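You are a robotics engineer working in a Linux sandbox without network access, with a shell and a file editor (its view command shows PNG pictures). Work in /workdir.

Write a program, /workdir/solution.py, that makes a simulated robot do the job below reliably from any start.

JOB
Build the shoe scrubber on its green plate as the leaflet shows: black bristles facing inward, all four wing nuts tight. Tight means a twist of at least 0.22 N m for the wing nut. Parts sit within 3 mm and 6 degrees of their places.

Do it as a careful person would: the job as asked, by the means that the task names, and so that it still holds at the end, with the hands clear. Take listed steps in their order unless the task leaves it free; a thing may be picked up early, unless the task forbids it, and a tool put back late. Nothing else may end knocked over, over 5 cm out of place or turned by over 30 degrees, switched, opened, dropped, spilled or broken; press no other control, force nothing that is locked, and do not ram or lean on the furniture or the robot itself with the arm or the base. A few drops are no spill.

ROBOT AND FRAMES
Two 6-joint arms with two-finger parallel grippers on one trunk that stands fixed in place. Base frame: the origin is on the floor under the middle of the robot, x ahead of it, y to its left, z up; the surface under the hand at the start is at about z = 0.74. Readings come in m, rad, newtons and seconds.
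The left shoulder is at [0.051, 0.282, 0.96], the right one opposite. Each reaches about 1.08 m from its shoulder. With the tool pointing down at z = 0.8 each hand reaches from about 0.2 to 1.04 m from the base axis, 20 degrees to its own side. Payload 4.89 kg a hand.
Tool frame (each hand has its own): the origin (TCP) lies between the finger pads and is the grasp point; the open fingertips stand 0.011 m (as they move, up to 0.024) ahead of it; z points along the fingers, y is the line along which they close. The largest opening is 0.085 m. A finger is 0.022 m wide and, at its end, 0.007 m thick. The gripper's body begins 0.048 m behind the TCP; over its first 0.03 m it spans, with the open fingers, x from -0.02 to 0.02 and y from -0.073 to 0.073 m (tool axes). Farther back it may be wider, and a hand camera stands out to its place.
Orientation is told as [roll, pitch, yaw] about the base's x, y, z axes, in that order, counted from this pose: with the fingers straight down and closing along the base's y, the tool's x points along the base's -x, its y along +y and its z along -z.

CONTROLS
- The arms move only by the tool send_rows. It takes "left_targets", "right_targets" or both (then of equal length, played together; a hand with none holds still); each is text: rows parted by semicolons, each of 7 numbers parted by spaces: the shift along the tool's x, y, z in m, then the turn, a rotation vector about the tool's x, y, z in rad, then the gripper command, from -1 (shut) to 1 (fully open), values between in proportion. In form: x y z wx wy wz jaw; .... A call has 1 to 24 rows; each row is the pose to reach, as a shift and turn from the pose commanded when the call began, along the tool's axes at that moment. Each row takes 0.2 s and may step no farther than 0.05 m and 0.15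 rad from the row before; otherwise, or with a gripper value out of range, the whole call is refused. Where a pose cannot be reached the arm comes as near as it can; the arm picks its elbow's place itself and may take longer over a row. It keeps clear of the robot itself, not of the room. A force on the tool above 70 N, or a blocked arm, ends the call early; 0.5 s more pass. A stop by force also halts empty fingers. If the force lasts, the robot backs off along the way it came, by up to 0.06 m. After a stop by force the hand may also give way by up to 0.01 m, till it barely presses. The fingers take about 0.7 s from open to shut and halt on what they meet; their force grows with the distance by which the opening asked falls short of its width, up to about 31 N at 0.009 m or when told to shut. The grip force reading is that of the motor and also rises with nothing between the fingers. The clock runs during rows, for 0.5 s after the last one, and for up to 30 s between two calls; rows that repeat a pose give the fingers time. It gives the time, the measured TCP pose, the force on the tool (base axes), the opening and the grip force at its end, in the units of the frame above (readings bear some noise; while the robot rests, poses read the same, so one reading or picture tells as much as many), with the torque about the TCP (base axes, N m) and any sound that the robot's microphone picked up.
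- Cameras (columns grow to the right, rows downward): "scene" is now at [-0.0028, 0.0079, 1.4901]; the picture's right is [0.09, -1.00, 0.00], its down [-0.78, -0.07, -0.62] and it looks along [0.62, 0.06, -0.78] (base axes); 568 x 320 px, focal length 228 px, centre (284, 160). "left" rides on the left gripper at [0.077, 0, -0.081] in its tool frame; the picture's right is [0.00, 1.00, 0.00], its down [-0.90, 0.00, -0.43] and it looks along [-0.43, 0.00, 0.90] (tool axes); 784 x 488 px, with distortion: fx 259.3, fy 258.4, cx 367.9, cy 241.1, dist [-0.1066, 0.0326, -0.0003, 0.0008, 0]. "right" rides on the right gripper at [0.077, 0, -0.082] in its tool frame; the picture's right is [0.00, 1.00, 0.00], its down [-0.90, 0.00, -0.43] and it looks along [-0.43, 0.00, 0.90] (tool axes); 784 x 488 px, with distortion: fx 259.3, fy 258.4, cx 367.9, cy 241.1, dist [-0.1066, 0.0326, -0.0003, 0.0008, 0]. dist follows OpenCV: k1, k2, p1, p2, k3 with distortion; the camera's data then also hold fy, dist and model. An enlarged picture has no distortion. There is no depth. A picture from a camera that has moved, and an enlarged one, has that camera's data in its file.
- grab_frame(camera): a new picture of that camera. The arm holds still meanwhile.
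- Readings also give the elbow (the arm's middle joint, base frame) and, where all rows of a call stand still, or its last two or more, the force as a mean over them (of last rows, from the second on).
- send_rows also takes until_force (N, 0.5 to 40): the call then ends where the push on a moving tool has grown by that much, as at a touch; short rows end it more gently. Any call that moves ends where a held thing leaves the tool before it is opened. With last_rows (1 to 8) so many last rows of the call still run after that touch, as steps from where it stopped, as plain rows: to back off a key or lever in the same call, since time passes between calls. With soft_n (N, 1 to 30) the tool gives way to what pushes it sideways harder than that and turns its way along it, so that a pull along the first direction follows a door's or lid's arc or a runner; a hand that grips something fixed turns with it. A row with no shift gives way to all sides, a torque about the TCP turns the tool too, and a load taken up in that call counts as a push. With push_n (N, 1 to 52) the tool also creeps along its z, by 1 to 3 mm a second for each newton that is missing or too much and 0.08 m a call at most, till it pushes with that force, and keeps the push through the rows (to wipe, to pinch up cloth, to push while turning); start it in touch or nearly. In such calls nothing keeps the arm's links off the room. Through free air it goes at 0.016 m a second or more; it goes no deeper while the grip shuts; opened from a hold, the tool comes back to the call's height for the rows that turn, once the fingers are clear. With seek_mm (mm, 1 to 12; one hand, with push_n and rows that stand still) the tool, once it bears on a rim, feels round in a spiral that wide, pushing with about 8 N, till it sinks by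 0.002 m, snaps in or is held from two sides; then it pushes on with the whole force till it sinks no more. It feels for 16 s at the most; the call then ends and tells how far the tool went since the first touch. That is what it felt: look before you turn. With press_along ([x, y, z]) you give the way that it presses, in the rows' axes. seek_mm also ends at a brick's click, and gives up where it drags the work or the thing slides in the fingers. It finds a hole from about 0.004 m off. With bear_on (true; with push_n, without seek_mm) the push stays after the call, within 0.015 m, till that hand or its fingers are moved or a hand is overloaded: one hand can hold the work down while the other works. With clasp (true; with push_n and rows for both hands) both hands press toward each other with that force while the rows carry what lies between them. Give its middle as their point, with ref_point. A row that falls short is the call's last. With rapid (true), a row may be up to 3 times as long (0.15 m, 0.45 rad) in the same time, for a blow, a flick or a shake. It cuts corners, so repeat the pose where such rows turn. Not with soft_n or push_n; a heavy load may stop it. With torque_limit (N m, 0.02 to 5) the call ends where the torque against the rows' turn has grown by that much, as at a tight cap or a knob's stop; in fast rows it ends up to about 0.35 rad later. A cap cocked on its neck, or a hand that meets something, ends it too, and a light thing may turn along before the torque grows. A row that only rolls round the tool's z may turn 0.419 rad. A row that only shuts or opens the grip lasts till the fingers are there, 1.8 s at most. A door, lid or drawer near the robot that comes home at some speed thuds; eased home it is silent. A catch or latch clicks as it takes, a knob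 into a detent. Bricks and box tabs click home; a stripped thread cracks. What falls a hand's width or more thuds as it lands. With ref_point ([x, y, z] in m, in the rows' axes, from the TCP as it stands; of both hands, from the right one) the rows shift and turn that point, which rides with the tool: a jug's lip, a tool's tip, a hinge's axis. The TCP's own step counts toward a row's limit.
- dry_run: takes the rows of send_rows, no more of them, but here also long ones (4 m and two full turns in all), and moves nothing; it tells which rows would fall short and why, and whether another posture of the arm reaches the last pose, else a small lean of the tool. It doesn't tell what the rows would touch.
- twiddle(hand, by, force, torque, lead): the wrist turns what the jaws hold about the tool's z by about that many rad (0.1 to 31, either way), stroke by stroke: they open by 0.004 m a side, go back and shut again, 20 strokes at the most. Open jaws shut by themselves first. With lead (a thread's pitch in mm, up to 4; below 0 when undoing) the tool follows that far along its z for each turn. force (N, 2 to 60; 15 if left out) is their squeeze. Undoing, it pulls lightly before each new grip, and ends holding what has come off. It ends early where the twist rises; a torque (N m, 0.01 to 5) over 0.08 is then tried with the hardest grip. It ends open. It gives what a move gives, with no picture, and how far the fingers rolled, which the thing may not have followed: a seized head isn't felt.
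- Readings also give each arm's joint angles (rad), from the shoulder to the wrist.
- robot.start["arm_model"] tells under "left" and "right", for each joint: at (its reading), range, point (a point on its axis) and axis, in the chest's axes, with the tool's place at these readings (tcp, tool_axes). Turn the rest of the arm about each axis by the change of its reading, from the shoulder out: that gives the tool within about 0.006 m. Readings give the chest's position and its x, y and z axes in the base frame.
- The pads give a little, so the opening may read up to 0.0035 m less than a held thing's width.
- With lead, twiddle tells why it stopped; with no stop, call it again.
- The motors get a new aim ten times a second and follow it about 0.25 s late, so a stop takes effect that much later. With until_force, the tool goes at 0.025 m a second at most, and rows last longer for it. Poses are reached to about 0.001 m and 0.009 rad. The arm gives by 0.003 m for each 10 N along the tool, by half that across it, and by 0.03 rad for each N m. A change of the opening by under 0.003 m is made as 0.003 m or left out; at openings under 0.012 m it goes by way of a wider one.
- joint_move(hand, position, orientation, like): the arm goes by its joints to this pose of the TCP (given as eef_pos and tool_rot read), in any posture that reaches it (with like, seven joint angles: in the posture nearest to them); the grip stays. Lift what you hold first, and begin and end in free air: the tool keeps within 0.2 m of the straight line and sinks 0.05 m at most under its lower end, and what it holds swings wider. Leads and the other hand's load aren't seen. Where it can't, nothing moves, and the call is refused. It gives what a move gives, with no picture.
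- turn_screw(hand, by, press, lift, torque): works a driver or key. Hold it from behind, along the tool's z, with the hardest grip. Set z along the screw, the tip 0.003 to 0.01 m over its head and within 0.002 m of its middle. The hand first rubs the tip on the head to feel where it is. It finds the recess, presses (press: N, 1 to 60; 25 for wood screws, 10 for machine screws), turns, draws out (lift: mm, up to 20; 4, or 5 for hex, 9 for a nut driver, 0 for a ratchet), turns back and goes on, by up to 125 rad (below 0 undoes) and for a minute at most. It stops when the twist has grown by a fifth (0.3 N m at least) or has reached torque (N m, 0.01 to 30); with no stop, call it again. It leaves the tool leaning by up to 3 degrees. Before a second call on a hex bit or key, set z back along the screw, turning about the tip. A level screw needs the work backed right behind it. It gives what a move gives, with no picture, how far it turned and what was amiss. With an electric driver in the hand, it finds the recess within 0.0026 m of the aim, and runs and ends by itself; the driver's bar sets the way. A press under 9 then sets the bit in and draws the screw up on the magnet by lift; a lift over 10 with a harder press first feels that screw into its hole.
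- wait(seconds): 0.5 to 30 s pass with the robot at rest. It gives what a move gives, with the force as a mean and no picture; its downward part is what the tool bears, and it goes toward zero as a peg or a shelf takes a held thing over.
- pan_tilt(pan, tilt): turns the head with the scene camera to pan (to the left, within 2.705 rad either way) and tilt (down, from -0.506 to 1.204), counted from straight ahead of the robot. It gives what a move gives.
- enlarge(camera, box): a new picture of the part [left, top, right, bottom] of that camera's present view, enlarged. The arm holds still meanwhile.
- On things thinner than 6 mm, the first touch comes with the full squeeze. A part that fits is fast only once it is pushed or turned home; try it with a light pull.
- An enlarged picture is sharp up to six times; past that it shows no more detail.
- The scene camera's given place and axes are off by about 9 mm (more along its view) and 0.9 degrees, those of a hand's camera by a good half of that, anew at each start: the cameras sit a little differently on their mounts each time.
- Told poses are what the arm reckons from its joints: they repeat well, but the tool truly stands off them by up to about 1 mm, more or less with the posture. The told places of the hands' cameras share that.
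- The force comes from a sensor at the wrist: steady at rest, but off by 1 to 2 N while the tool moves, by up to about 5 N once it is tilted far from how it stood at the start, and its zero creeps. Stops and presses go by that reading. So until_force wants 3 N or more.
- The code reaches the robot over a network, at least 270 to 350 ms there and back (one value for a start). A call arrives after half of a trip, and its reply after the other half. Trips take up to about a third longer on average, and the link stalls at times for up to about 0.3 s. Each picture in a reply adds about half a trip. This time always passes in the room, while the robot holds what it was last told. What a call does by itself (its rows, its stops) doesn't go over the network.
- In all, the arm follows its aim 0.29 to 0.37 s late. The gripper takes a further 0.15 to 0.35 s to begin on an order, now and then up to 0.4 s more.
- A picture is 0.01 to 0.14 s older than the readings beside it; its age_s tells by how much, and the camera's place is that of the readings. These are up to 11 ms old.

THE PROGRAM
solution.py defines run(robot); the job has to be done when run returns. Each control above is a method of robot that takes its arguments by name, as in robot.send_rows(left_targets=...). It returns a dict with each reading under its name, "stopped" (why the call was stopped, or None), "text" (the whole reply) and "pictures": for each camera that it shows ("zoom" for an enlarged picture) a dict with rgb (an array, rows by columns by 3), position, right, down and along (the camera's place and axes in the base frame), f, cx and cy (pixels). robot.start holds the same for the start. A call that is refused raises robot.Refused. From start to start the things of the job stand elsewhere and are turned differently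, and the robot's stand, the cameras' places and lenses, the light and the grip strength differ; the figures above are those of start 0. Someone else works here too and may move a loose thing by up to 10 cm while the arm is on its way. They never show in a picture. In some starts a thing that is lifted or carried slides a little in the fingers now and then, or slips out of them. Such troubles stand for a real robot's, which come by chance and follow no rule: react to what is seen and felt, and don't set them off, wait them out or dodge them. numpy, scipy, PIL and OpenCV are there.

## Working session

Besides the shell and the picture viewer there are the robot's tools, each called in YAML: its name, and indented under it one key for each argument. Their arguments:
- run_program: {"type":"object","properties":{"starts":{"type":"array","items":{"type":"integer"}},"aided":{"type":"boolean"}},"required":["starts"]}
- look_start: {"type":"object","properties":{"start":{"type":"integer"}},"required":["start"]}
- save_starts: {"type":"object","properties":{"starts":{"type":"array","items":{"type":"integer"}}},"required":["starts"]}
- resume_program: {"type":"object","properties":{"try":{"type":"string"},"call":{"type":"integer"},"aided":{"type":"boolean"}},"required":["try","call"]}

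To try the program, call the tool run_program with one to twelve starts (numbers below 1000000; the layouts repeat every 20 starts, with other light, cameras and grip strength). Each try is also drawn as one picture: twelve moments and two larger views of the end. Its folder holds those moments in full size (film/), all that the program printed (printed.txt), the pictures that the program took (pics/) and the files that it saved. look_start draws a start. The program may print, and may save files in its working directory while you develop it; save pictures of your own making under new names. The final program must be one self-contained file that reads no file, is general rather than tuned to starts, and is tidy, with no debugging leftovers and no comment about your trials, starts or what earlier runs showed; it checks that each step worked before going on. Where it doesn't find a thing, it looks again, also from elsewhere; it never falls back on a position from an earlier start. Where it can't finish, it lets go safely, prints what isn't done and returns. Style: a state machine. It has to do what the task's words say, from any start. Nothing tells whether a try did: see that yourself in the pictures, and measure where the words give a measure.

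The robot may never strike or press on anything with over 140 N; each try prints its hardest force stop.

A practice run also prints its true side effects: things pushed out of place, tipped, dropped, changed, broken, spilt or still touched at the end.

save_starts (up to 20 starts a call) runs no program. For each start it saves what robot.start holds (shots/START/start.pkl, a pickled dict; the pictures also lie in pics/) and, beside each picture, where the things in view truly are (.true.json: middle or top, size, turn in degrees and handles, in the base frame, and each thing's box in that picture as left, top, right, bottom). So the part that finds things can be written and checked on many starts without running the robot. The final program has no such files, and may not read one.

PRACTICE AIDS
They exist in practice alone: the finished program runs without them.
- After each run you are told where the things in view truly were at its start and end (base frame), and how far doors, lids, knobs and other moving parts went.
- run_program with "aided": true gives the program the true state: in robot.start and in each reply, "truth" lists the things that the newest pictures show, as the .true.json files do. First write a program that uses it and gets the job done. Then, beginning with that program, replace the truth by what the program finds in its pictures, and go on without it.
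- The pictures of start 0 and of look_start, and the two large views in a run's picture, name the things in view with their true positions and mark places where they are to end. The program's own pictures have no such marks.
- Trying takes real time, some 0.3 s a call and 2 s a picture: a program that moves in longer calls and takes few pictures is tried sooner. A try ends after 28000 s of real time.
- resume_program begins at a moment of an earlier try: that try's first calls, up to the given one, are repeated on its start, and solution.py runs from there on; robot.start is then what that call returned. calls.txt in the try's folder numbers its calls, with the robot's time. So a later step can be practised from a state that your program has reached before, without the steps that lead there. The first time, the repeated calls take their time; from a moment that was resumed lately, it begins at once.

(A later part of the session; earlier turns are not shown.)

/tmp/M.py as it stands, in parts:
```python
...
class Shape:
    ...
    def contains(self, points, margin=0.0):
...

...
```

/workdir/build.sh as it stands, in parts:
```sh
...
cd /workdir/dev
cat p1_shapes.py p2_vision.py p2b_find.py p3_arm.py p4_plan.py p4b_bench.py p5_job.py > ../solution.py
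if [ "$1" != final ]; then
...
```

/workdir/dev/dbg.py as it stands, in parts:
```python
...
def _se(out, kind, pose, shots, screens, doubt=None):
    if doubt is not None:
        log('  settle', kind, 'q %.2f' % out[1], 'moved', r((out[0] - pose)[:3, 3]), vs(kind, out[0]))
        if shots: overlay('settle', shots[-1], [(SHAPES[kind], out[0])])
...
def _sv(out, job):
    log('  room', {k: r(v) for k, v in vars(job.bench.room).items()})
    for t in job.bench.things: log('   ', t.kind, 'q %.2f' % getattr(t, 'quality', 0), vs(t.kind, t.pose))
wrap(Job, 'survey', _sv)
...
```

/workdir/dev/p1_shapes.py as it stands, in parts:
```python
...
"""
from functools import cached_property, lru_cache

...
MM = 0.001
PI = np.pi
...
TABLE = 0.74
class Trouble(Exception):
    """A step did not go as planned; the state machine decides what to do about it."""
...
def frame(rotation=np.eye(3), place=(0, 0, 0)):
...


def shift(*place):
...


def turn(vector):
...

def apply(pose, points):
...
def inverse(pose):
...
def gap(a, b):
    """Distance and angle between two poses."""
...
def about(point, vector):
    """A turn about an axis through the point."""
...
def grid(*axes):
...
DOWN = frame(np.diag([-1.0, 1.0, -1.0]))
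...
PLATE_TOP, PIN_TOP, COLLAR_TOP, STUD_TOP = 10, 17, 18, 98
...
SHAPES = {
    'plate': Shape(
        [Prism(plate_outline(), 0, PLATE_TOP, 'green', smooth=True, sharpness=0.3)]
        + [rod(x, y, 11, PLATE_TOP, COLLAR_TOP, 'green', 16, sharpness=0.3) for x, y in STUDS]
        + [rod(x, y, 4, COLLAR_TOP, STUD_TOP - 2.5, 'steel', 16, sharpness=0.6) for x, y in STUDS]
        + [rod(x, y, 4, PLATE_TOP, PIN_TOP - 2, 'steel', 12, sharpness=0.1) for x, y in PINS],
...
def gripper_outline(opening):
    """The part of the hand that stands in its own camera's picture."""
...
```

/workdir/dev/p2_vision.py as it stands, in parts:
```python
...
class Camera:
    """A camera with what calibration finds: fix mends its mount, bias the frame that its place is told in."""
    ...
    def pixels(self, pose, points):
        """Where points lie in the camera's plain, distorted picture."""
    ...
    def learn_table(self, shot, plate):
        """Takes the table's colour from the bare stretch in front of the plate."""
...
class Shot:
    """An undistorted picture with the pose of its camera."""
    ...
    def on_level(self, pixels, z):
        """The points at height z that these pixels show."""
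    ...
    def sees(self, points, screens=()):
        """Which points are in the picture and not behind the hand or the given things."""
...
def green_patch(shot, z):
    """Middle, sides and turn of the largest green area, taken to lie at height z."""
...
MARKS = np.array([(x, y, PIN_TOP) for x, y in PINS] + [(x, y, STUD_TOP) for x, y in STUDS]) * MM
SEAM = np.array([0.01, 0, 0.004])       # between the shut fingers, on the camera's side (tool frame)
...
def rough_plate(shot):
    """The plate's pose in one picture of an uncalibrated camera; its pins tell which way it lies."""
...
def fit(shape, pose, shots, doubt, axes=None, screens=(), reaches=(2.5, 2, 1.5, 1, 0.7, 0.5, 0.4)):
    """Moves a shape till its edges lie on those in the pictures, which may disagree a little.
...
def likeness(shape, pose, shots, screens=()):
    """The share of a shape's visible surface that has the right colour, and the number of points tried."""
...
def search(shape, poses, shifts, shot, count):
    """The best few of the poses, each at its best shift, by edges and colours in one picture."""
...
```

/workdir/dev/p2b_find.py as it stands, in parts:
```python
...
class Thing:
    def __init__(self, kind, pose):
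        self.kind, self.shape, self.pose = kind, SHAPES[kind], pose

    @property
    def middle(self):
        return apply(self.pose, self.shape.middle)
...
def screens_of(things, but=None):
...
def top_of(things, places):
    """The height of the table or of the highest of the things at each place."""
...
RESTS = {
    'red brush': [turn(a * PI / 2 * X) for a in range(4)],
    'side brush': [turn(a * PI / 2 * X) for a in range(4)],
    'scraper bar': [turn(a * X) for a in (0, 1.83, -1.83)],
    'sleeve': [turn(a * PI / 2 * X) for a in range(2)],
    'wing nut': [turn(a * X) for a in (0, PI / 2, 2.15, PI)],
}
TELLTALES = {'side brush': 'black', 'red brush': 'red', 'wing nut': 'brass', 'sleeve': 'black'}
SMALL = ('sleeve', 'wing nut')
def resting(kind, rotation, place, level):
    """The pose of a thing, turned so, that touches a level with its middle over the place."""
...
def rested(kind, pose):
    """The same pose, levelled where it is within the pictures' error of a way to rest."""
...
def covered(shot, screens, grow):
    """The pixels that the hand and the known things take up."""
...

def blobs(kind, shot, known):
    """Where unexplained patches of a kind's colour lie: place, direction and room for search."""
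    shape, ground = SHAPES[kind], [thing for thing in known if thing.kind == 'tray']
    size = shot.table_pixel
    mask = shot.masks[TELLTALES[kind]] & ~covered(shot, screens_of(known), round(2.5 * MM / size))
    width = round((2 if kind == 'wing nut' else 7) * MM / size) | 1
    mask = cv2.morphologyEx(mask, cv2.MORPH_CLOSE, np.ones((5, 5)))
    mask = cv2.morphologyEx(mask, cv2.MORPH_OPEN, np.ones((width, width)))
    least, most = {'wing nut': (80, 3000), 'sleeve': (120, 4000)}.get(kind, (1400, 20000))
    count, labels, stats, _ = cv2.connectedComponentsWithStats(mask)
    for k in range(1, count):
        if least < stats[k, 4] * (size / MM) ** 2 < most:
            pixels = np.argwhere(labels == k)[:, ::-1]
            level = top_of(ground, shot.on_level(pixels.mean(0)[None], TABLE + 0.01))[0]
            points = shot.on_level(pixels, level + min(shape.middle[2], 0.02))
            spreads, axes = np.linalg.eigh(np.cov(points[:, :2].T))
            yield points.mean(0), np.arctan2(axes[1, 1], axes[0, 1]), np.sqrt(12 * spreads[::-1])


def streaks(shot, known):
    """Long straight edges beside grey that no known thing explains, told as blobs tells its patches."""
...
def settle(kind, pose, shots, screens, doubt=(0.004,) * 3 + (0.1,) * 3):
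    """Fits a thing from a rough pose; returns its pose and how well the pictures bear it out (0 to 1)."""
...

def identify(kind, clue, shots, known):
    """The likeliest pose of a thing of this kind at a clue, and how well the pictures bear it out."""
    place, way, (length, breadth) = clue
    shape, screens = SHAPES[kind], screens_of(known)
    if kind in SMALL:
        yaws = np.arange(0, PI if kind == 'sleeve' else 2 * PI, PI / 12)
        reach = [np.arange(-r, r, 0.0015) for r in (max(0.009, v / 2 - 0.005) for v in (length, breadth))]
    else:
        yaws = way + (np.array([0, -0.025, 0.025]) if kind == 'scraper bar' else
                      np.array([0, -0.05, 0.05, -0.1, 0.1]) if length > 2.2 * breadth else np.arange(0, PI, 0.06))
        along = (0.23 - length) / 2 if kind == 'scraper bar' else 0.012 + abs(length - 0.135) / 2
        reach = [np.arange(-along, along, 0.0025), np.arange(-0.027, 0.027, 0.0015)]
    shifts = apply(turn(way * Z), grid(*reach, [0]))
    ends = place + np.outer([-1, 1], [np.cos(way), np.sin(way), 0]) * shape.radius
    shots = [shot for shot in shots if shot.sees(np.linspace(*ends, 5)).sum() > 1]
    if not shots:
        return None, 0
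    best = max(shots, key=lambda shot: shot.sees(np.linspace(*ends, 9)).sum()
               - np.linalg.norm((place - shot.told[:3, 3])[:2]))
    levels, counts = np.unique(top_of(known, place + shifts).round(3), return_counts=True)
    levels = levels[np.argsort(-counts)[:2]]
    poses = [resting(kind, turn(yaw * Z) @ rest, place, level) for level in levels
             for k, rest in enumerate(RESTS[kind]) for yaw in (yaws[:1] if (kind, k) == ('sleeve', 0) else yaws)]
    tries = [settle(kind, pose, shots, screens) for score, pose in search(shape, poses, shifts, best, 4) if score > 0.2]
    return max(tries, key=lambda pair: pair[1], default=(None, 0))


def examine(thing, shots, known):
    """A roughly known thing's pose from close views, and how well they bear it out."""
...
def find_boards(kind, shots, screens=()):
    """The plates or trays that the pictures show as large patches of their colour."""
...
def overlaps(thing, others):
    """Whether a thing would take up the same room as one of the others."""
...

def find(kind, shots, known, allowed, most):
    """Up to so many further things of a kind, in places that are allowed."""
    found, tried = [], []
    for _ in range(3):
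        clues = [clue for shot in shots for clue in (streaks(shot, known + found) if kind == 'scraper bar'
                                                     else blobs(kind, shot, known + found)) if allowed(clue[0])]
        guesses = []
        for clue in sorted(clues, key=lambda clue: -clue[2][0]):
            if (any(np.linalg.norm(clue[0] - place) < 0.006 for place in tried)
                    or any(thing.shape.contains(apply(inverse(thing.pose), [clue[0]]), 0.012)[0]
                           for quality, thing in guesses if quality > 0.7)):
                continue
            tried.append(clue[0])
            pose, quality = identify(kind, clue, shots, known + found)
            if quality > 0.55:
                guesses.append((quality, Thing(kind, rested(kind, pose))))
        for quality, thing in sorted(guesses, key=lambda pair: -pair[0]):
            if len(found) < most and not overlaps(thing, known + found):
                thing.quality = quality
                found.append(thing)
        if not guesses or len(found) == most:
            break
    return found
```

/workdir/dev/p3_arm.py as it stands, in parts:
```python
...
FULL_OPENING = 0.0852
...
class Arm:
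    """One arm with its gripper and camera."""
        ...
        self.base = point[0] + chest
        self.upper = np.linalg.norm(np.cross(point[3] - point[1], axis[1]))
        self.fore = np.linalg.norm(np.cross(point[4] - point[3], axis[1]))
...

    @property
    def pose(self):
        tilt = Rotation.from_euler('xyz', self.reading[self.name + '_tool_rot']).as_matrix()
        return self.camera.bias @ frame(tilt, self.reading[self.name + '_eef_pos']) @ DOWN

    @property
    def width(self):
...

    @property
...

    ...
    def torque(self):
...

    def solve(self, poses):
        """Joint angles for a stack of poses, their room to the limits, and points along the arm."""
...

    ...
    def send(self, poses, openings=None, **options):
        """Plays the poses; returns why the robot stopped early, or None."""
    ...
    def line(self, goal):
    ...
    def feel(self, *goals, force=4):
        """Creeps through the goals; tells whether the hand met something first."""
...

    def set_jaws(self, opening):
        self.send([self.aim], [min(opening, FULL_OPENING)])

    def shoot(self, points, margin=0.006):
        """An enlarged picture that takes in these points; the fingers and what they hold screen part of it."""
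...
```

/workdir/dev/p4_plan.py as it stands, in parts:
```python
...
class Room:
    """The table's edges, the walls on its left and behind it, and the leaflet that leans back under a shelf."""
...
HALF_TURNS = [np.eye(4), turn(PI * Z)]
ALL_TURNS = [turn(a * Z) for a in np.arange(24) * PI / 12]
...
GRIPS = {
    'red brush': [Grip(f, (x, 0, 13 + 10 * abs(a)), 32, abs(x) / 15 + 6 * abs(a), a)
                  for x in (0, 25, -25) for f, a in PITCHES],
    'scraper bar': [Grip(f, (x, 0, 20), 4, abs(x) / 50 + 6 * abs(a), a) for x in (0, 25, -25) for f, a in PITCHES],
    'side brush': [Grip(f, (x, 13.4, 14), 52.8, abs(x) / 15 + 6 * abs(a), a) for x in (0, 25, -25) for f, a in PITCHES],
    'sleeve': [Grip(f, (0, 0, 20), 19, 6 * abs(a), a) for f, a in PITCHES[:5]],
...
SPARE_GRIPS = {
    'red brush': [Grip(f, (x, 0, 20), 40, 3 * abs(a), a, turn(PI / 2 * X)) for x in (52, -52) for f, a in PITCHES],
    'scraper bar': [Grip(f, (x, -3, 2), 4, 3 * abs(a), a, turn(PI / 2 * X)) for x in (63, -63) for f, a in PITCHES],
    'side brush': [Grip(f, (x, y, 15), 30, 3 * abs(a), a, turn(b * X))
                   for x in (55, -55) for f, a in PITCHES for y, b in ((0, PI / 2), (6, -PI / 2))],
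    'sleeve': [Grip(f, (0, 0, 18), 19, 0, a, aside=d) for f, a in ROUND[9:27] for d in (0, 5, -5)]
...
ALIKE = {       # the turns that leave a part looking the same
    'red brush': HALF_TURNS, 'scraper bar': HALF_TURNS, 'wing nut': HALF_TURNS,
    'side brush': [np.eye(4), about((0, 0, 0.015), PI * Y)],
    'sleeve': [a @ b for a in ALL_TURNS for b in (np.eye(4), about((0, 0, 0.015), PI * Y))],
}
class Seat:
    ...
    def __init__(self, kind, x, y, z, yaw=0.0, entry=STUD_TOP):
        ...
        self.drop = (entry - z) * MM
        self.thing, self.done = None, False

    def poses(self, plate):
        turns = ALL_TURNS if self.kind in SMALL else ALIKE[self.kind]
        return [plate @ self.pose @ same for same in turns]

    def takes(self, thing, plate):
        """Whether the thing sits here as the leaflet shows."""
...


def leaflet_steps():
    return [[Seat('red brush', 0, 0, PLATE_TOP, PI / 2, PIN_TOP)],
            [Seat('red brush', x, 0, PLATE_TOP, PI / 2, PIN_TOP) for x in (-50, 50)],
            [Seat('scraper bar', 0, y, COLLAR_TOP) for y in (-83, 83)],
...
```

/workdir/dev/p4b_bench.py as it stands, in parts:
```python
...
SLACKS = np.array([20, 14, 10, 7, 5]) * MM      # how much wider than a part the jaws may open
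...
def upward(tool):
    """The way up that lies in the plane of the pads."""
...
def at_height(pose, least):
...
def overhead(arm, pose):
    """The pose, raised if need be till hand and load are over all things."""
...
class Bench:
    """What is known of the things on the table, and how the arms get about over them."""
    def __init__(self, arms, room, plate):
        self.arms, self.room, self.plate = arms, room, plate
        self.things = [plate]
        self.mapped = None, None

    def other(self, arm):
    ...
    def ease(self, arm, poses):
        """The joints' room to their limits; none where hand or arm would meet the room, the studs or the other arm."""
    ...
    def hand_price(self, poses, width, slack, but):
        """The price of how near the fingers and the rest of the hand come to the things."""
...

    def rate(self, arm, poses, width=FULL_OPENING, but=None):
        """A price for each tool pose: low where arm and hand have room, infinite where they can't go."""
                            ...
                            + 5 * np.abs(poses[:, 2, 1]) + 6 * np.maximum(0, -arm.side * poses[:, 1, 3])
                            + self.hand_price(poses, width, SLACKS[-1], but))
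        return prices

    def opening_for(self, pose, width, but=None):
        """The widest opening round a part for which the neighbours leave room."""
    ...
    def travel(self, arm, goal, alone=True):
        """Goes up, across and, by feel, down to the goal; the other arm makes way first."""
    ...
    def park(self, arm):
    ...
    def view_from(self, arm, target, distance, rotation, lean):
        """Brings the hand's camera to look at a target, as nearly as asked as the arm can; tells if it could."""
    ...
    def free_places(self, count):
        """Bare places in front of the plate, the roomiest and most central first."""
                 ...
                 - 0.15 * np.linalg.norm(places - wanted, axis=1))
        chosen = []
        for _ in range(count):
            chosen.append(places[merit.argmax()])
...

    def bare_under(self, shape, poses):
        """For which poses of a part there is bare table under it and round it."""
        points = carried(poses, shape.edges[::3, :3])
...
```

```bash
cd /workdir/dev; cp p5_job.py /tmp/p5_old.py; python - <<'E'
def sub(f, a, b, n=1):
    s = open(f).read(); assert s.count(a) >= 1, (f, a); open(f, 'w').write(s.replace(a, b) if n == 0 else s.replace(a, b, n))
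def between(f, a, b, new):
    s = open(f).read(); i = s.index(a); j = s.index(b, i); open(f, 'w').write(s[:i] + new + s[j:])

# --- arm
sub('p3_arm.py', '''    def solve(self, poses):''', '''    @property
    def spin(self):
        """How far the wrist is rolled about the tool's z."""
        return -self.side * self.reading[self.name + '_joint angles'][6]

    def solve(self, poses):''')
sub('p3_arm.py', '''    def set_jaws(self, opening):''', '''    def roll(self, angle, step, **options):
        """Turns the wrist about the tool's z; tells whether it was stopped."""
        angles = np.linspace(0, angle, int(abs(angle) / step) + 2)[1:]
        return self.send([self.aim @ turn(a * Z) for a in angles], **options) is not None

    def set_jaws(self, opening):''')

# --- seats
between('p4_plan.py', '        self.thing, self.done = None, False', '\n\n    def poses', '        self.thing = None')
between('p4_plan.py', '    def takes(self', '\n\ndef leaflet_steps', '''    def takes(self, thing, plate, proud=0.0025):
        """Whether the thing sits here as the leaflet shows, or no more than so much higher."""
        local = [inverse(plate @ self.pose) @ thing.pose @ same for same in ALIKE[self.kind]]
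        return thing.kind == self.kind and any(
            np.hypot(*pose[:2, 3]) < 0.003 and -0.003 < pose[2, 3] < proud and pose[2, 2] > np.cos(0.1)
            and (self.kind in SMALL or pose[0, 0] > np.cos(0.05)) for pose in local)
''')

# --- bench
sub('p4b_bench.py', "def rate(self, arm, poses, width=FULL_OPENING, but=None):", "def rate(self, arm, poses, width=FULL_OPENING, but=None, slack=SLACKS[-1]):")
sub('p4b_bench.py', "self.hand_price(poses, width, SLACKS[-1], but))", "self.hand_price(poses, width, slack, but))")
sub('p4b_bench.py', "        self.things = [plate]\n", "        self.things, self.shunned = [plate], []\n")
between('p4b_bench.py', '        chosen = []\n', '\n    def bare_under', '''        chosen = list(self.shunned)
        for _ in range(count):
            taken = sum(np.linalg.norm((places - place)[:, :2], axis=1) < 0.05 for place in chosen)
            chosen.append(places[np.argmax(merit - taken)])
        return chosen[-count:]
''')

# --- finding
sub('p2b_find.py', "SHAPES[kind], pose\n\n    @property", "SHAPES[kind], pose\n        self.failures = 0\n\n    @property")
sub('p2b_find.py', "                thing.quality = quality\n", "")
E
cat > p5_job.py <<'E'


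# ---------------------------------------------------------------- the job

CALIBRATION_VIEWS = [(0, -0.15, 0), (0, -0.15, 1.4), (-0.4, -0.1, 0), (0, -0.55, 0), (0, -0.15, -1.4), (0.25, -0.25, 0)]
SURVEY_VIEWS = [(-0.38, 0.12), (-0.11, 0.12), (-0.11, 0.36), (-0.38, 0.36)]
SURVEY_NUDGES = [(0, 0), (-0.05, 0.05), (0.06, -0.04), (0.02, 0.1)]
SEARCH_ORDER = ('side brush', 'red brush', 'wing nut', 'sleeve', 'scraper bar')
SEAT_NUDGES = np.array([(0, 0, 0), (0, 0, 0), (1.3, 0, 0), (-1.3, 0, 0), (0, 1.3, 0), (0, -1.3, 0)]) * MM
# How far above its seat a part may seem to stop and still be down; a nut stops where its thread begins.
PROUD = {'red brush': 0.0035, 'scraper bar': 0.006, 'sleeve': 0.006, 'side brush': 0.006, 'wing nut': 0.0105}
TIGHT = 0.42        # N m at the wrist: the twist asked for, the thread's drag and a margin
NOTHING = 1.5 * MM      # shut jaws that read less hold nothing
MOST_TROUBLES, MOST_PICKS, MOST_STROKES = 30, 70, 24


class Job:
    """The state machine: each state is a method that returns the next one, or None at the end."""

    def __init__(self, robot):
        self.robot = robot
        self.arms = [Arm(robot, 'left'), Arm(robot, 'right')]
        self.head = Camera(robot, 'scene')
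        self.steps = leaflet_steps()
        self.seats = [seat for step in self.steps for seat in step]
        self.bench = self.plate = self.overview = None
        self.arm = self.thing = self.grip = self.lean = self.seat = self.goal = None
        self.uncalibrated = list(self.arms)
        self.surveys = self.troubles = self.picks = 0
        self.put_aside = self.stale = False
        self.chance = np.random.default_rng(0)

    def run(self):
        state = self.locate
        while state:
            try:
                state = state()
            except (Trouble, self.robot.Refused) as trouble:
                print('%s: %s' % (state.__name__, trouble))
                self.troubles += 1
                state = self.recover if self.troubles < MOST_TROUBLES + 4 else self.finish

    # ------------------------------------------------------------ what is known

    @property
    def spent(self):
        return self.troubles >= MOST_TROUBLES or self.picks >= MOST_PICKS

    @property
    def open_seats(self):
        """The empty seats of the leaflet's first unfinished step."""
        return next((seats for step in self.steps if (seats := [seat for seat in step if not seat.thing])), [])

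    @property
    def built(self):
        return [seat.thing for seat in self.seats if seat.thing]

    @property
    def loose(self):
        return [thing for thing in self.bench.things if thing.kind in GRIPS and thing not in self.built]

    def others(self, thing):
        return [other for other in self.bench.things if other is not thing]

    def seat_of(self, thing, proud=0.0025):
        return next((seat for seat in self.open_seats if seat.takes(thing, self.plate.pose, proud)), None)

    def build_in(self, thing, seat):
        thing.pose = min(seat.poses(self.plate.pose), key=lambda home: gap(home, thing.pose)[1])
        seat.thing = thing
        print('%s built in' % thing.kind)

    def move_plate(self, pose):
        change = pose @ inverse(self.plate.pose)
        for thing in [self.plate, *self.built]:
            thing.pose = change @ thing.pose

    def measure_held(self, arm):
        """Finds how the part sits in the hand; tells whether the picture made that clear."""
        shape, pose, axes = arm.held.shape, arm.pose @ arm.in_hand, arm.pose @ shift(arm.grip.point)
        shot = arm.shoot(apply(pose, shape.corners), 0.012)
        shot.screens.pop()
        sway = (0.03, 0.1, 0.02)
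        best, share = fit(shape, pose, [shot], (0.001, 0.0005, 0.004, *sway), axes)
        if share < 0.7:
            for down, along, swing in grid([0, 0.005, 0.01, 0.015, 0.02], [0, 0.006, -0.006], [0, 0.12, -0.12]):
                start = shift(along * axes[:3, 0] - down * Z) @ about(axes[:3, 3], swing * axes[:3, 1]) @ pose
                found = fit(shape, start, [shot], (0.003, 0.0005, 0.004, *sway), axes)
                best, share = found if found[1] > share + 0.03 else (best, share)
        risen = (best @ inverse(pose) @ axes - axes)[2, 3]
        if risen > -0.002:      # it has not slid down, so its depth is better known from the pick
            best = fit(shape, shift(-risen * Z) @ best, [shot], (0.001, 0.0005, 0.0003, *sway), axes)[0]
        if share > 0.45:
            arm.in_hand = inverse(arm.pose) @ best
        return share > 0.45

    # ------------------------------------------------------------ plans

    def outlets(self, arm, kind):
        """Where a hand can take a part of this kind: (price, state, poses of the part), the cheapest first."""
        shape, seats = SHAPES[kind], [seat for seat in self.open_seats if seat.kind == kind]
        found = [(0, self.insert, [pose for seat in seats for pose in seat.poses(self.plate.pose)])]
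        places = self.bench.free_places(3)
        if kind not in SMALL:
            middle = shift(*places[0][:2], TABLE + 0.17) @ turn(arm.side * PI / 4 * X)
            found.append((26, self.hand_over, [middle @ same for same in ALIKE[kind]]))
        for k, rest in enumerate(RESTS[kind]):
            yaws = np.arange(12) * PI / 6 if k == 0 else np.array([0, PI]) + PI / 2 * (kind in SMALL)
            poses = np.array([resting(kind, turn(yaw * Z) @ rest, place, TABLE) for place in places for yaw in yaws])
            found.append((60 + 8 * k if k else 24, self.set_down, poses[self.bench.bare_under(shape, poses)]))
        return sorted((outlet for outlet in found if len(outlet[2]) and (outlet[1] == self.set_down or not self.put_aside)),
                      key=lambda outlet: outlet[0])

    def onward(self, arm, kind, grip, in_hand, outlets, limit=np.inf):
        """The cheapest way on for a part in this grip: price, state and the part's pose."""
        best = limit, None, None
        for price, state, poses in outlets:
            if price < best[0] and state != (self.hand_over if grip in GRIPS[kind] else self.insert):
                prices = price + self.bench.rate(arm, np.array(poses) @ inverse(in_hand), grip.width, slack=0.002)
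                best = (prices.min(), state, poses[prices.argmin()]) if prices.min() < best[0] else best
        return best if best[1] else (np.inf, None, None)

    def best_pick(self, thing):
        """The cheapest way to take up a part and bring it on: price, arm, grip, the part's like pose and a lean.

        The more often the part has given trouble, the more readily a dearer way is tried.
        """
        kind, options = thing.kind, []
        leans = [0] if kind in SMALL else [0, 0.15, -0.15, 0.3, -0.3]
        ways = [(same, lean) for same in ALIKE[kind] for lean in leans]
        for grip in GRIPS[kind] + SPARE_GRIPS[kind]:
            tilted = {lean: grip.pose @ about(grip.point, lean * X) for lean in leans}
            poses = np.array([thing.pose @ same @ tilted[lean] for same, lean in ways])
            for arm in self.arms:
                prices = (self.bench.rate(arm, poses, grip.width, thing) + [50 * abs(lean) for _, lean in ways]
                          + self.chance.uniform(0, 4 * thing.failures))
                options.append((grip.price + prices.min(), arm, grip, *ways[prices.argmin()]))
        outlets = {arm: self.outlets(arm, kind) for arm in self.arms}
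        best = (np.inf,)
        for price, arm, grip, same, lean in sorted(options, key=lambda option: option[0]):
            if price < best[0]:
                price += self.onward(arm, kind, grip, inverse(grip.pose), outlets[arm], best[0] - price)[0]
                best = (price, arm, grip, thing.pose @ same, lean) if price < best[0] else best
        return best

    # ------------------------------------------------------------ states: getting to know the bench

    def locate(self):
        """Finds the plate and the room with the head's camera."""
        for arm in self.arms:
            arm.line(arm.park)
        for pan in (0, 0.5, -0.5):
            self.robot.pan_tilt(pan=pan + 0.03 * self.troubles, tilt=0.9)
            self.overview = Shot(self.robot.grab_frame(camera='scene')['pictures']['scene'], self.head)
            patch = green_patch(self.overview, TABLE + PLATE_TOP * MM)
            if patch and 0.17 < patch[1].min() and patch[1].max() < 0.33:
                self.plate = Thing('plate', shift(*patch[0], TABLE) @ turn(patch[2] * Z))
                self.head.learn_table(self.overview, self.plate.pose)
                self.bench = Bench(self.arms, Room([self.overview], self.plate.pose), self.plate)
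                self.uncalibrated = list(self.arms)
                return self.calibrate
        raise Trouble('the green plate is not in sight')

    def calibrate(self):
        """Finds a hand camera's true place from six views of the plate, and ties its frame to the plate."""
        arm, shots, plate = self.uncalibrated[0], [], self.plate.pose
        arm.camera.fix, arm.camera.bias = np.eye(4), np.eye(4)
        arm.set_jaws(0)
        fingers, tool = arm.shoot(apply(arm.pose, SEAM), 0.022), arm.pose
        for roll, pitch, yaw in CALIBRATION_VIEWS:
            rotation = turn((roll * arm.side, pitch, 0)) @ turn(yaw * arm.side * Z) @ DOWN
            if not self.bench.view_from(arm, plate[:3, 3] + 0.04 * Z, 0.29, rotation, 0.12):
                continue
            if not shots:
                plate = rough_plate(arm.shoot(plate[:3, 3] + grid([-0.15, 0.15], [-0.15, 0.15], [0]), 0))
            shots.append(arm.shoot(apply(plate, MARKS), 0.018))
        plate, misfit = calibrate(arm.camera, shots, plate, fingers, tool) if len(shots) > 3 else (plate, np.inf)
        if misfit > 0.7 * MM:
            raise Trouble('the views of the plate do not agree')
        if arm is self.arms[0]:
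            self.head.bias = shift(*(plate[:2, 3] - self.plate.pose[:2, 3]), 0) @ self.head.bias
            self.plate.pose = frame(plate[:3, :3], (*plate[:2, 3], TABLE))
        if np.linalg.norm((self.plate.pose - plate)[:2, 3]) > 0.005:
            raise Trouble('the hands see the plate in different places')
        arm.camera.bias = shift((self.plate.pose - plate)[:3, 3])
        self.uncalibrated.pop(0)
        return self.calibrate if self.uncalibrated else self.survey

    def survey(self):
        """Looks over the whole table, each time from other places, and finds what is not yet built in."""
        bench, shots = self.bench, []
        nudge = SURVEY_NUDGES[self.surveys % len(SURVEY_NUDGES)]
        self.surveys += 1
        for arm in self.arms:
            for ahead, aside in np.add(SURVEY_VIEWS, nudge):
                target = np.array([bench.room.foot + ahead, self.plate.pose[1, 3] + arm.side * aside, TABLE])
                if bench.view_from(arm, target, 0.4, DOWN, 0.12):
                    shots.append(arm.shoot(target + grid([-0.17, 0.19], [-0.22, 0.22], [0]), 0))
                    if arm.camera.table_colour is None:
                        arm.camera.learn_table(shots[-1], self.plate.pose)
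        if self.surveys == 1:
            bench.room = Room([*shots, self.overview], self.plate.pose)
        self.find_plate(shots)
        self.find_parts(shots)
        bench.shunned, self.stale, self.thing = [], False, None
        return self.choose

    def find_plate(self, shots):
        doubt = (0.002, 0.002, 1e-5, 1e-5, 1e-5, 0.01)
        pose, share = fit(self.plate.shape, self.plate.pose, shots, doubt, screens=screens_of(self.built))
        if share < 0.4:
            plates = find_boards('plate', shots)
            if not plates:
                raise Trouble('the plate is not to be seen')
            pose = min((plates[0].pose @ same for same in HALF_TURNS), key=lambda new: gap(new, pose)[1])
        self.move_plate(pose)

    def find_parts(self, shots):
        """Keeps the parts that are still where they were, and looks for the rest."""
        known = [self.plate, *find_boards('tray', shots), *self.built]
        known += [thing for thing in self.loose if still_there(thing, shots, self.others(thing))]
        for kind in SEARCH_ORDER:
            wanted = sum(seat.kind == kind for seat in self.seats) - sum(thing.kind == kind for thing in known)
            known += find(kind, shots, known, self.bench.room.holds, wanted) if wanted else []
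        self.bench.things = known

    # ------------------------------------------------------------ states: fetching a part

    def choose(self):
        """Takes on the part for the leaflet's next step that is easiest to get at."""
        if not self.open_seats or self.spent:
            return self.finish
        if self.stale:
            return self.survey
        kind, self.put_aside = self.open_seats[0].kind, False
        things = [thing for thing in self.loose if thing.kind == kind]
        plans = [(self.best_pick(thing), thing) for thing in ([self.thing] if self.thing in things else things)]
        plan, self.thing = min(plans, key=lambda pair: pair[0][0] + 10 * pair[1].failures, default=((np.inf,), None))
        if np.isinf(plan[0]):
            raise Trouble('no %s is %s' % (kind, 'in reach' if things else 'in sight'))
        self.arm = plan[1]
        return self.inspect

    def inspect(self):
        """Looks at the part closely from two sides, and plans the grip."""
        arm, thing, shots = self.arm, self.thing, []
        for yaw in (-0.8, 0.8):
            if self.bench.view_from(arm, thing.middle, 0.17 + thing.shape.radius, turn(yaw * Z) @ DOWN, 0.4):
                shots.append(arm.shoot(thing.corners, 0.03))
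        pose, quality = examine(thing, shots, self.others(thing))
        if quality < 0.5:
            raise Trouble('the %s is not where it was' % thing.kind)
        thing.pose = pose
        if thing.kind != 'wing nut' and self.seat_of(thing):
            self.build_in(thing, self.seat_of(thing))
            return self.choose
        plan = self.best_pick(thing)
        if np.isinf(plan[0]):
            raise Trouble('there is no room to grip the %s' % thing.kind)
        self.arm, self.grip, thing.pose, self.lean = plan[1:]
        return self.pick

    def pick(self):
        """Checks from just above that the part is still there, then takes it."""
        arm, thing, grip, bench = self.arm, self.thing, self.grip, self.bench
        self.picks += 1
        hold = grip.pose @ about(grip.point, self.lean * X)
        up = upward(thing.pose @ hold)
        above = shift(0.05 * up) @ thing.pose @ hold
        opening = bench.opening_for(thing.pose @ hold, grip.width + 0.02 * abs(self.lean), thing)
        wide = np.isfinite(bench.hand_price(above[None], FULL_OPENING, 0, None)[0])
        arm.set_jaws(FULL_OPENING if wide else opening)
        bench.travel(arm, above)
        pose, quality = settle(thing.kind, thing.pose, [arm.shoot(thing.corners, 0.01)],
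                               screens_of(self.others(thing)), (0.0015, 0.0015, 0.0004, 0.01, 0.01, 0.02))
        if quality < 0.45 or gap(pose, thing.pose)[0] > 0.004:
            raise Trouble('the %s has moved' % thing.kind)
        thing.pose, tool = pose, pose @ hold
        arm.set_jaws(opening)
        if arm.feel(shift(0.04 * up) @ tool, tool) and (arm.pose - tool)[2, 3] > 0.002:
            raise Trouble('the fingers met something on the way to the %s' % thing.kind)
        self.take(arm, thing, grip)
        bench.things.remove(thing)
        self.seat = self.seat_of(thing, PROUD[thing.kind])
        if self.seat and grip in GRIPS['wing nut']:
            return self.tighten
        if arm.feel(shift(0.015 * Z) @ arm.aim, force=12):
            raise Trouble('the %s does not come up' % thing.kind)
        return self.carry

    def take(self, arm, thing, grip):
        """Shuts the jaws on a part, which centres it and turns it flat to the pads."""
        arm.set_jaws(0)
        if not max(grip.width - 0.005, 0.4 * grip.width) < arm.width < grip.width + 0.003:
            arm.set_jaws(grip.width + SLACKS[-2])
            raise Trouble('the jaws did not shut on the %s as they should' % thing.kind)
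        off = apply(inverse(arm.pose) @ thing.pose @ grip.pose, grip.point) - grip.point
        arm.held, arm.grip, arm.in_hand = thing, grip, shift(off * (1, 0, 1)) @ inverse(grip.pose)

    def carry(self):
        """Decides where the part in the hand goes."""
        arm, kind = self.arm, self.arm.held.kind
        _, state, self.goal = self.onward(arm, kind, arm.grip, arm.in_hand, self.outlets(arm, kind))
        if not state:
            self.bench.shunned += self.bench.free_places(3)
            raise Trouble('there is no place for the %s' % kind)
        return state

    def release(self, arm):
        """Counts the part in the hand among the things on the table again."""
        arm.held.pose = arm.pose @ arm.in_hand
        self.bench.things.append(arm.held)
        arm.held = None

    def let_go(self, arm):
        """Opens the jaws as far as there is room and draws the hand up."""
        arm.set_jaws(self.bench.opening_for(arm.pose, arm.grip.width))
        self.release(arm)
        arm.line(shift(0.04 * upward(arm.pose)) @ arm.aim)

    def set_down(self):
        """Puts the part on the bare table, to be taken anew."""
        arm = self.arm
        self.bench.shunned.append(self.goal[:3, 3])
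        self.bench.travel(arm, overhead(arm, self.goal @ inverse(arm.in_hand)))
        doubt = 0.008 if self.measure_held(arm) else 0.03
        tool = self.goal @ inverse(arm.in_hand)
        arm.line(at_height(tool, arm.aim[2, 3] - 0.01))
        if not arm.feel(shift(-0.012 * Z) @ tool) or (arm.pose - tool)[2, 3] > doubt or arm.width < NOTHING:
            raise Trouble('the %s did not meet the table' % arm.held.kind)
        self.bench.shunned.pop()
        self.let_go(arm)
        return self.choose

    def hand_over(self):
        """The other hand takes a tipped part by its upright grip."""
        giver, thing, bench = self.arm, self.arm.held, self.bench
        taker = bench.other(giver)
        bench.travel(giver, self.goal @ inverse(giver.in_hand))
        self.measure_held(giver)
        thing.pose, outlets = giver.pose @ giver.in_hand, self.outlets(taker, thing.kind)
        options = [(grip.price + bench.rate(taker, (pose @ grip.pose)[None], grip.width)[0]
                    + self.onward(taker, thing.kind, grip, inverse(grip.pose), outlets)[0], grip, pose)
                   for grip in GRIPS[thing.kind] for pose in [thing.pose @ same for same in ALIKE[thing.kind]]
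                   if np.linalg.norm(apply(pose @ grip.pose, grip.point) - apply(giver.pose, giver.grip.point)) > 0.07]
        price, grip, thing.pose = min(options, key=lambda option: option[0], default=(np.inf, None, thing.pose))
        if np.isinf(price):
            raise Trouble('the other hand cannot take the %s' % thing.kind)
        bench.travel(taker, thing.pose @ grip.pose @ shift(-0.06 * Z), alone=False)
        taker.set_jaws(FULL_OPENING)
        thing.pose, quality = settle(thing.kind, thing.pose, [taker.shoot(thing.corners, 0.01)],
                                     [(gripper_outline(round(giver.width / MM)), giver.pose)], (0.0015,) * 3 + (0.02,) * 3)
        if quality < 0.4:
            raise Trouble('the other hand does not see the %s' % thing.kind)
        taker.set_jaws(grip.width + SLACKS[0])
        if taker.feel(thing.pose @ grip.pose @ shift(-0.04 * Z), thing.pose @ grip.pose):
            raise Trouble('the other hand met something')
        self.take(taker, thing, grip)
        giver.held, self.arm = None, taker
        giver.set_jaws(giver.grip.width + SLACKS[0])
        giver.line(giver.aim @ shift(-0.06 * Z))
        bench.park(giver)
        return self.carry

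    # ------------------------------------------------------------ states: building in

    def sight(self, arm):
        """From just over the seat, measures the part in the hand and the plate with the same camera."""
        plate, goal = self.plate, self.goal
        inward = goal[:3, 1] * np.copysign(0.03, goal[:3, 1] @ (plate.pose - goal)[:3, 3])
        self.bench.travel(arm, overhead(arm, shift(inward * (arm.held.kind not in SMALL)) @ goal @ inverse(arm.in_hand)))
        if not self.measure_held(arm):
            raise Trouble('the %s is not made out in the hand' % arm.held.kind)
        wide, screens = arm.shoot(plate.corners), screens_of(self.built)
        pose, share = fit(plate.shape, plate.pose, [wide], (0.002, 0.002, 0.0005, 1e-5, 1e-5, 0.01), screens=screens)
        if share < 0.35:
            raise Trouble('the plate is not where it was')
        posts = apply(pose, MARKS)
        away = np.linalg.norm((posts - (goal if arm.held.kind in SMALL else wide.pose)[:3, 3])[:, :2], axis=1)
        post = posts[np.argmin(away + ~wide.sees(posts + 0.2 * MM * Z, screens))]
        pose, _ = fit(plate.shape, pose, [arm.shoot([post, post - 0.012 * Z], 0.008)],
                      (0.0007, 0.0007, 0.0001, 1e-5, 1e-5, 1e-5), screens=screens, reaches=(1, 0.7, 0.5, 0.3, 0.3))
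        self.goal = pose @ inverse(plate.pose) @ goal
        self.move_plate(frame(pose[:3, :3], (*pose[:2, 3], TABLE)))

    def insert(self):
        """Lowers the part over its pins or studs, by feel; where it sticks, lifts it and tries a little aside."""
        arm, kind = self.arm, self.arm.held.kind
        self.seat = seat = min(self.open_seats, key=lambda seat: gap(self.plate.pose @ seat.pose, self.goal)[0])
        for nudge in SEAT_NUDGES:
            self.sight(arm)
            tool = self.goal @ inverse(arm.in_hand) @ shift(nudge)
            if self.bench.ease(arm, tool[None])[0] < 0:
                break
            arm.line(overhead(arm, tool))
            for force in (4, 8):
                touched = arm.feel(shift(-0.004 * Z) @ tool, force=force)
                left = (arm.pose - tool)[2, 3]
                if not PROUD[kind] < left < seat.drop - 0.004 or arm.width < NOTHING:
                    break
            down = touched and left < PROUD[kind]
            if down and kind == 'wing nut' and arm.width > NOTHING:
                return self.tighten
            if down or arm.width < NOTHING or arm.feel(overhead(arm, arm.aim), force=10):
                self.let_go(arm)
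                return self.verify
        raise Trouble('the %s does not go home' % kind)

    def tighten(self):
        """Runs the nut down by half turns of the wrist, then turns it in small steps till it is tight."""
        arm = self.arm
        floor = (self.plate.pose @ self.seat.pose @ inverse(arm.in_hand))[2, 3]
        axis, zero = arm.pose[:2, 3], arm.torque[2]
        self.release(arm)
        for _ in range(MOST_STROKES):
            if arm.spin > 0.5:
                height = max(floor, arm.pose[2, 3])
                arm.set_jaws(0.05)
                arm.roll(-PI, 0.4)
                arm.aim, zero = arm.pose, arm.torque[2]
                arm.send([frame(arm.aim[:3, :3], (*axis, height))] * 2, [0.05, 0])
                if not 0.012 < arm.width < 0.024:
                    raise Trouble('the jaws have lost the wing nut')
            start = arm.pose
            stopped = arm.roll(PI / 2 - arm.spin, 0.25, push_n=4, torque_limit=0.15)
            axis = (start + arm.pose)[:2, 3] / 2
            for _ in range(10 if stopped else 0):
                arm.roll(0.08, 0.05)
                if arm.torque[2] - zero > TIGHT:
                    self.thing.pose = frame((arm.pose @ arm.in_hand)[:3, :3], (self.plate.pose @ self.seat.pose)[:3, 3])
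                    arm.set_jaws(0.05)
                    arm.aim = arm.pose
                    arm.line(shift(0.04 * Z) @ arm.aim)
                    return self.verify
        raise Trouble('the wing nut does not come tight')

    def verify(self):
        """Checks in a picture that the part sits as the leaflet shows."""
        arm, thing, shots = self.arm, self.thing, []
        spins = ALL_TURNS[:12] if thing.kind == 'wing nut' else ALL_TURNS[:1]
        for yaw in (0.8, -0.8):
            if self.bench.view_from(arm, thing.middle, 0.19 + thing.shape.radius, turn(yaw * Z) @ DOWN, 0.4):
                shots.append(arm.shoot(thing.corners, 0.03))
            pose, quality = max((settle(thing.kind, thing.pose @ spin, shots, screens_of(self.others(thing)),
                                        (0.002, 0.002, 0.002, 0.03, 0.03, 0.1)) for spin in spins),
                                key=lambda pair: pair[1])
            if quality > 0.45 and self.seat.takes(Thing(thing.kind, pose), self.plate.pose):
                thing.pose = pose
                self.build_in(thing, self.seat)
                return self.choose
        raise Trouble('the %s is not home' % thing.kind)

    # ------------------------------------------------------------ states: trouble and the end

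    def recover(self):
        """Brings the hands clear by feel, puts aside what they hold, and has everything looked at anew."""
        if self.uncalibrated:
            return self.finish if self.spent else self.locate
        self.stale = self.put_aside = True
        if self.thing:
            self.thing.failures += 1
        for arm in sorted(self.arms, key=lambda arm: bool(arm.held)):
            if arm.width < NOTHING:
                arm.held = None
            if not arm.held and gap(arm.pose, arm.park)[0] > 0.02:
                if arm.opening == 0:
                    arm.set_jaws(arm.width + SLACKS[-2])
                arm.feel(arm.aim @ shift(-0.03 * Z), force=10)
            if arm.feel(overhead(arm, arm.aim), force=12) and arm.held:
                self.let_go(arm)
        return self.carry if self.arm and self.arm.held else self.choose

    def finish(self):
        """Lets go of anything still held, takes the hands away and tells how far the job has come."""
        for arm in self.arms:
            with suppress(Trouble, self.robot.Refused):
                if arm.held:
                    arm.feel(shift((TABLE - arm.aim[2, 3]) * Z) @ arm.aim)
                    self.let_go(arm)
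                if self.bench:
                    self.bench.park(arm)
        missing = [seat.kind for seat in self.seats if not seat.thing]
        print('Not done: ' + ', '.join(missing) if missing else 'The shoe scrubber is built.')


def run(robot):
    Job(robot).run()
E
python - <<'E'
def sub(f, a, b, n=1):
    s = open(f).read(); assert s.count(a) >= 1, (f, a); open(f, 'w').write(s.replace(a, b) if n == 0 else s.replace(a, b, n))
sub('/workdir/dev/p1_shapes.py', 'from functools', 'from contextlib import suppress\nfrom functools')
sub('/workdir/dev/p2b_find.py', '''def identify(kind''', '''def still_there(thing, shots, others):
    """Whether the pictures show a thing where it was, or do not show that place."""
    pose, quality = settle(thing.kind, thing.pose, shots, screens_of(others))
    if quality > 0.55:
        thing.pose = rested(thing.kind, pose)
    return quality > 0.55 or likeness(thing.shape, thing.pose, shots, screens_of(others))[1] < 10


def identify(kind''')
E
```

```text
(no output)
```

```bash
cd /workdir/dev; python - <<'E'
def sub(f, a, b, n=1):
    s = open(f).read(); assert s.count(a) >= 1, (f, a); open(f, 'w').write(s.replace(a, b) if n == 0 else s.replace(a, b, n))
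def between(f, a, b, new):
    s = open(f).read(); i = s.index(a); j = s.index(b, i) if b else len(s); open(f, 'w').write(s[:i] + new + s[j:])
between('p2b_find.py', 'def find(kind', None, '''def find(kind, shots, known, allowed, most):
    """Up to so many further things of a kind, in places that are allowed; at last also on top of other things."""
    found, tried = [], []
    for everywhere in (False, False, True, True):
        masks = [thing for thing in known + found
                 if not everywhere or thing.kind == 'tray' or TELLTALES.get(thing.kind) == TELLTALES[kind]]
        clues = [clue for shot in shots for clue in (streaks(shot, masks) if kind == 'scraper bar'
                                                     else blobs(kind, shot, masks, known)) if allowed(clue[0])]
        guesses = []
        for clue in sorted(clues, key=lambda clue: -clue[2][0]):
            if (any(np.linalg.norm(clue[0] - place) < 0.006 for place in tried)
                    or any(thing.shape.contains(apply(inverse(thing.pose), [clue[0]]), 0.012)[0]
                           for quality, thing in guesses if quality > 0.7)):
                continue
            tried.append(clue[0])
            pose, quality = identify(kind, clue, shots, known + found)
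            if quality > 0.55:
                guesses.append((quality, Thing(kind, rested(kind, pose))))
        for quality, thing in sorted(guesses, key=lambda pair: -pair[0]):
            if len(found) < most and not overlaps(thing, known + found):
                found.append(thing)
        if len(found) == most:
            break
    return found


def find_on_posts(seat, plate, shots, known):
    """A part that has slid down over the seat's pins or studs by itself, in a list; else an empty one."""
    shape, poses = SHAPES[seat.kind], seat.poses(plate)[:12 if seat.kind == 'wing nut' else 1]
    heights = np.outer(np.arange(0, seat.drop, 0.002), Z)
    tries = [settle(seat.kind, pose, shots, screens_of(known))
             for shot in shots for score, pose in search(shape, poses, heights, shot, 1) if score > 0.3]
    pose, quality = max(tries, key=lambda pair: pair[1], default=(None, 0))
    return [Thing(seat.kind, pose)] if quality > 0.55 and not overlaps(Thing(seat.kind, pose), known[1:]) else []
''')
sub('p2b_find.py', "'wing nut': 'brass', 'sleeve': 'black'}", "'wing nut': 'brass', 'sleeve': 'black', 'scraper bar': 'steel'}")
sub('p2b_find.py', '''def blobs(kind, shot, known):
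    """Where unexplained patches of a kind's colour lie: place, direction and room for search."""
    shape, ground = SHAPES[kind], [thing for thing in known if thing.kind == 'tray']
    size = shot.table_pixel
    mask = shot.masks[TELLTALES[kind]] & ~covered(shot, screens_of(known), round(2.5 * MM / size))
''', '''def blobs(kind, shot, masks, known):
    """Where patches of a kind's colour lie outside the masking things: place, direction and room for search."""
    shape, size = SHAPES[kind], shot.table_pixel
    mask = shot.masks[TELLTALES[kind]] & ~covered(shot, screens_of(masks), round(2.5 * MM / size))
''')
sub('p2b_find.py', '''            level = top_of(ground, shot.on_level(pixels.mean(0)[None], TABLE + 0.01))[0]
''', '''            ray = shot.on_level(np.tile(pixels.mean(0), (45, 1)), TABLE + np.arange(88, -1, -2)[:, None] * MM)
            level = ray[np.argmax(ray[:, 2] < top_of(known, ray) + MM), 2]
''')
sub('p5_job.py', '''        for kind in SEARCH_ORDER:
''', '''        for seat in self.open_seats if self.picks else ():
            known += find_on_posts(seat, self.plate.pose, shots, known)
        for kind in SEARCH_ORDER:
''')
sub('p5_job.py', "bench.room.holds, wanted) if wanted else", "bench.room.holds, wanted) if wanted > 0 else")
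sub('p5_job.py', "for grip in GRIPS[kind] + SPARE_GRIPS[kind]:", "for grip in GRIPS[kind] + ([] if self.seat_of(thing, PROUD[kind]) else SPARE_GRIPS[kind]):")
sub('dbg.py', "'q %.2f' % getattr(t, 'quality', 0), ", "")
sub('dbg.py', "    if doubt is not None:\n", "    if doubt is not None and (kind != 'wing nut' or out[1] > 0.6):\n")
E
cat t6.py; cat t8.py
```

```text
from data import *
import time
M=module('p1_shapes','p2_vision','p2b_find','p3_arm','p4_plan'); from M import *
M.DEBUG=len(sys.argv)==2
for s in map(int,sys.argv[1:]):
    d=load(s); T=truth(s); t0=time.time(); out=[]; ims=[]
    plate=d['left']['plate'].copy(); plate[2,3]=.74
    S=[]
    for a in('left','right'):
        Q=[mk(M,x,d[a]['fix']) for x in d[a]['survey']]
        cam=Q[0].camera
        for q in Q: q.camera=cam
        cam.bias=plate@inverse(d[a]['plate'])
        Camera.learn_table(cam,Q[0],plate)
        S+=Q
    sc=mk(M,d['scene'][0],np.eye(4)); mid=green_patch(sc,.75)[0]
    Camera.learn_table(sc.camera,sc,shift(*mid,.74)); sc.camera.bias=shift(*(plate[:2,3]-mid),0)
    room=Room(S+[sc],plate)
    known=[Thing('plate',plate)]+find_boards('tray',S); n0=len(known)
    for k,n in (('side brush',2),('red brush',3),('wing nut',4),('sleeve',4),('scraper bar',2)):
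        known+=find(k,S,known,room.holds,n)
    out=known[n0:]
    ims+=[draw(M,sh,[(t.shape,t.pose) for t in known[1:]],zoom=1) for sh in S[1:4]+S[5:]]
    line=[]
    for t in T:
        k,p=tpose(M,t)
        if k=='plate': continue
        c=[o for o in out if o.kind==k and np.linalg.norm(o.middle-t['centre'])<.012]
        if not c: line.append('MISS %s %s t%d'%(k,t['centre'],t['tilt'])); continue
        o=c[0]; out.remove(o); tilt=np.degrees(np.arccos(o.pose[2,2]))
        if k=='sleeve': tilt=min(tilt,180-tilt)
        e=np.linalg.norm(o.middle-t['centre'])*1000
        if e>2.5 or o.quality<.7 or abs(tilt-t['tilt'])>4: line.append('%s%.0f/%.2f/t%+.0f'%(k[:2],e,o.quality,tilt-t['tilt']))
    print(s,'%.0fs'%(time.time()-t0),n0,' '.join(line),['FALSE %s %s %.2f'%(o.kind,o.middle.round(3),o.quality) for o in out],flush=True)
    save(ims,3,scale=.85)
from t7 import *
def nut(a=6.3,b=3.0,c=12,d=4.5,e=19.5,f=12.8,g=19.5,h=19,i=17,j=21.7,k=12,l=21.5,m=6.3,n=11.5,T=1.7,R=8,H=11.5,r=4.6):
    W=[(a,b),(c,d),(e,f),(g,h),(i,j),(k,l),(m,n)]
    W=cv2.convexHull(np.float32(W))[:,0]
    return Shape([rod(0,0,R,0,H,'brass',32)]+[Prism(W,-T,T,'brass',turn(Z*x)@UPRIGHT) for x in(0,PI)],[ring(0,0,z,r,f_,.5) for z,f_ in((H,1),(0,-1))],step=.0015)
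I=[]
for s in (0,2,4,5,6,7,9,12):
    S=shots(s,'right')
    for t in truth(s):
        if 'nut' in t['name']:
            p,q=identify('wing nut',(np.array(t['centre']),0,(.03,.02)),S,[])
            if q>.6 and t['centre'][2]<.75:
                c=np.array(t['centre']); I.append((p,[x for x in S if x.sees(c+grid([-.02,.02],[-.02,.02],[0])).all()]))
                print('%.0f/%.0f/%d'%(np.degrees(np.arcsin(p[2,0])),np.degrees(np.arccos(p[2,2])),t['tilt']),end=' ')
print()
import inspect
par={n:v.default for n,v in inspect.signature(nut).parameters.items()}
I=I[::2]
def ev(par):
    sh=nut(**par); tot=0;n=0
    for p,S in I:
      for s in S:
        q=fit(sh,p,[s],[.002]*3+[.05]*3,reaches=(1,.6,.5))[0]
        pt,nn,w,_=outline(sh,q,s)
        if len(pt)<5: continue
        e,c=nearest_edges(s,pt,nn,.0006); tot+=np.sum(w*c*np.exp(-(e/.0006)**2))/w.sum(); n+=1
    return tot/n
best=ev(par); print(best)
for st in (1,.5,.5,.25):
    for n in par:
        for sg in(1,-1):
            while True:
                p2=dict(par); p2[n]+=sg*st; v=ev(p2)
                if v>best+.001: best,par=v,p2
                else: break
print(round(best,3),par)
```

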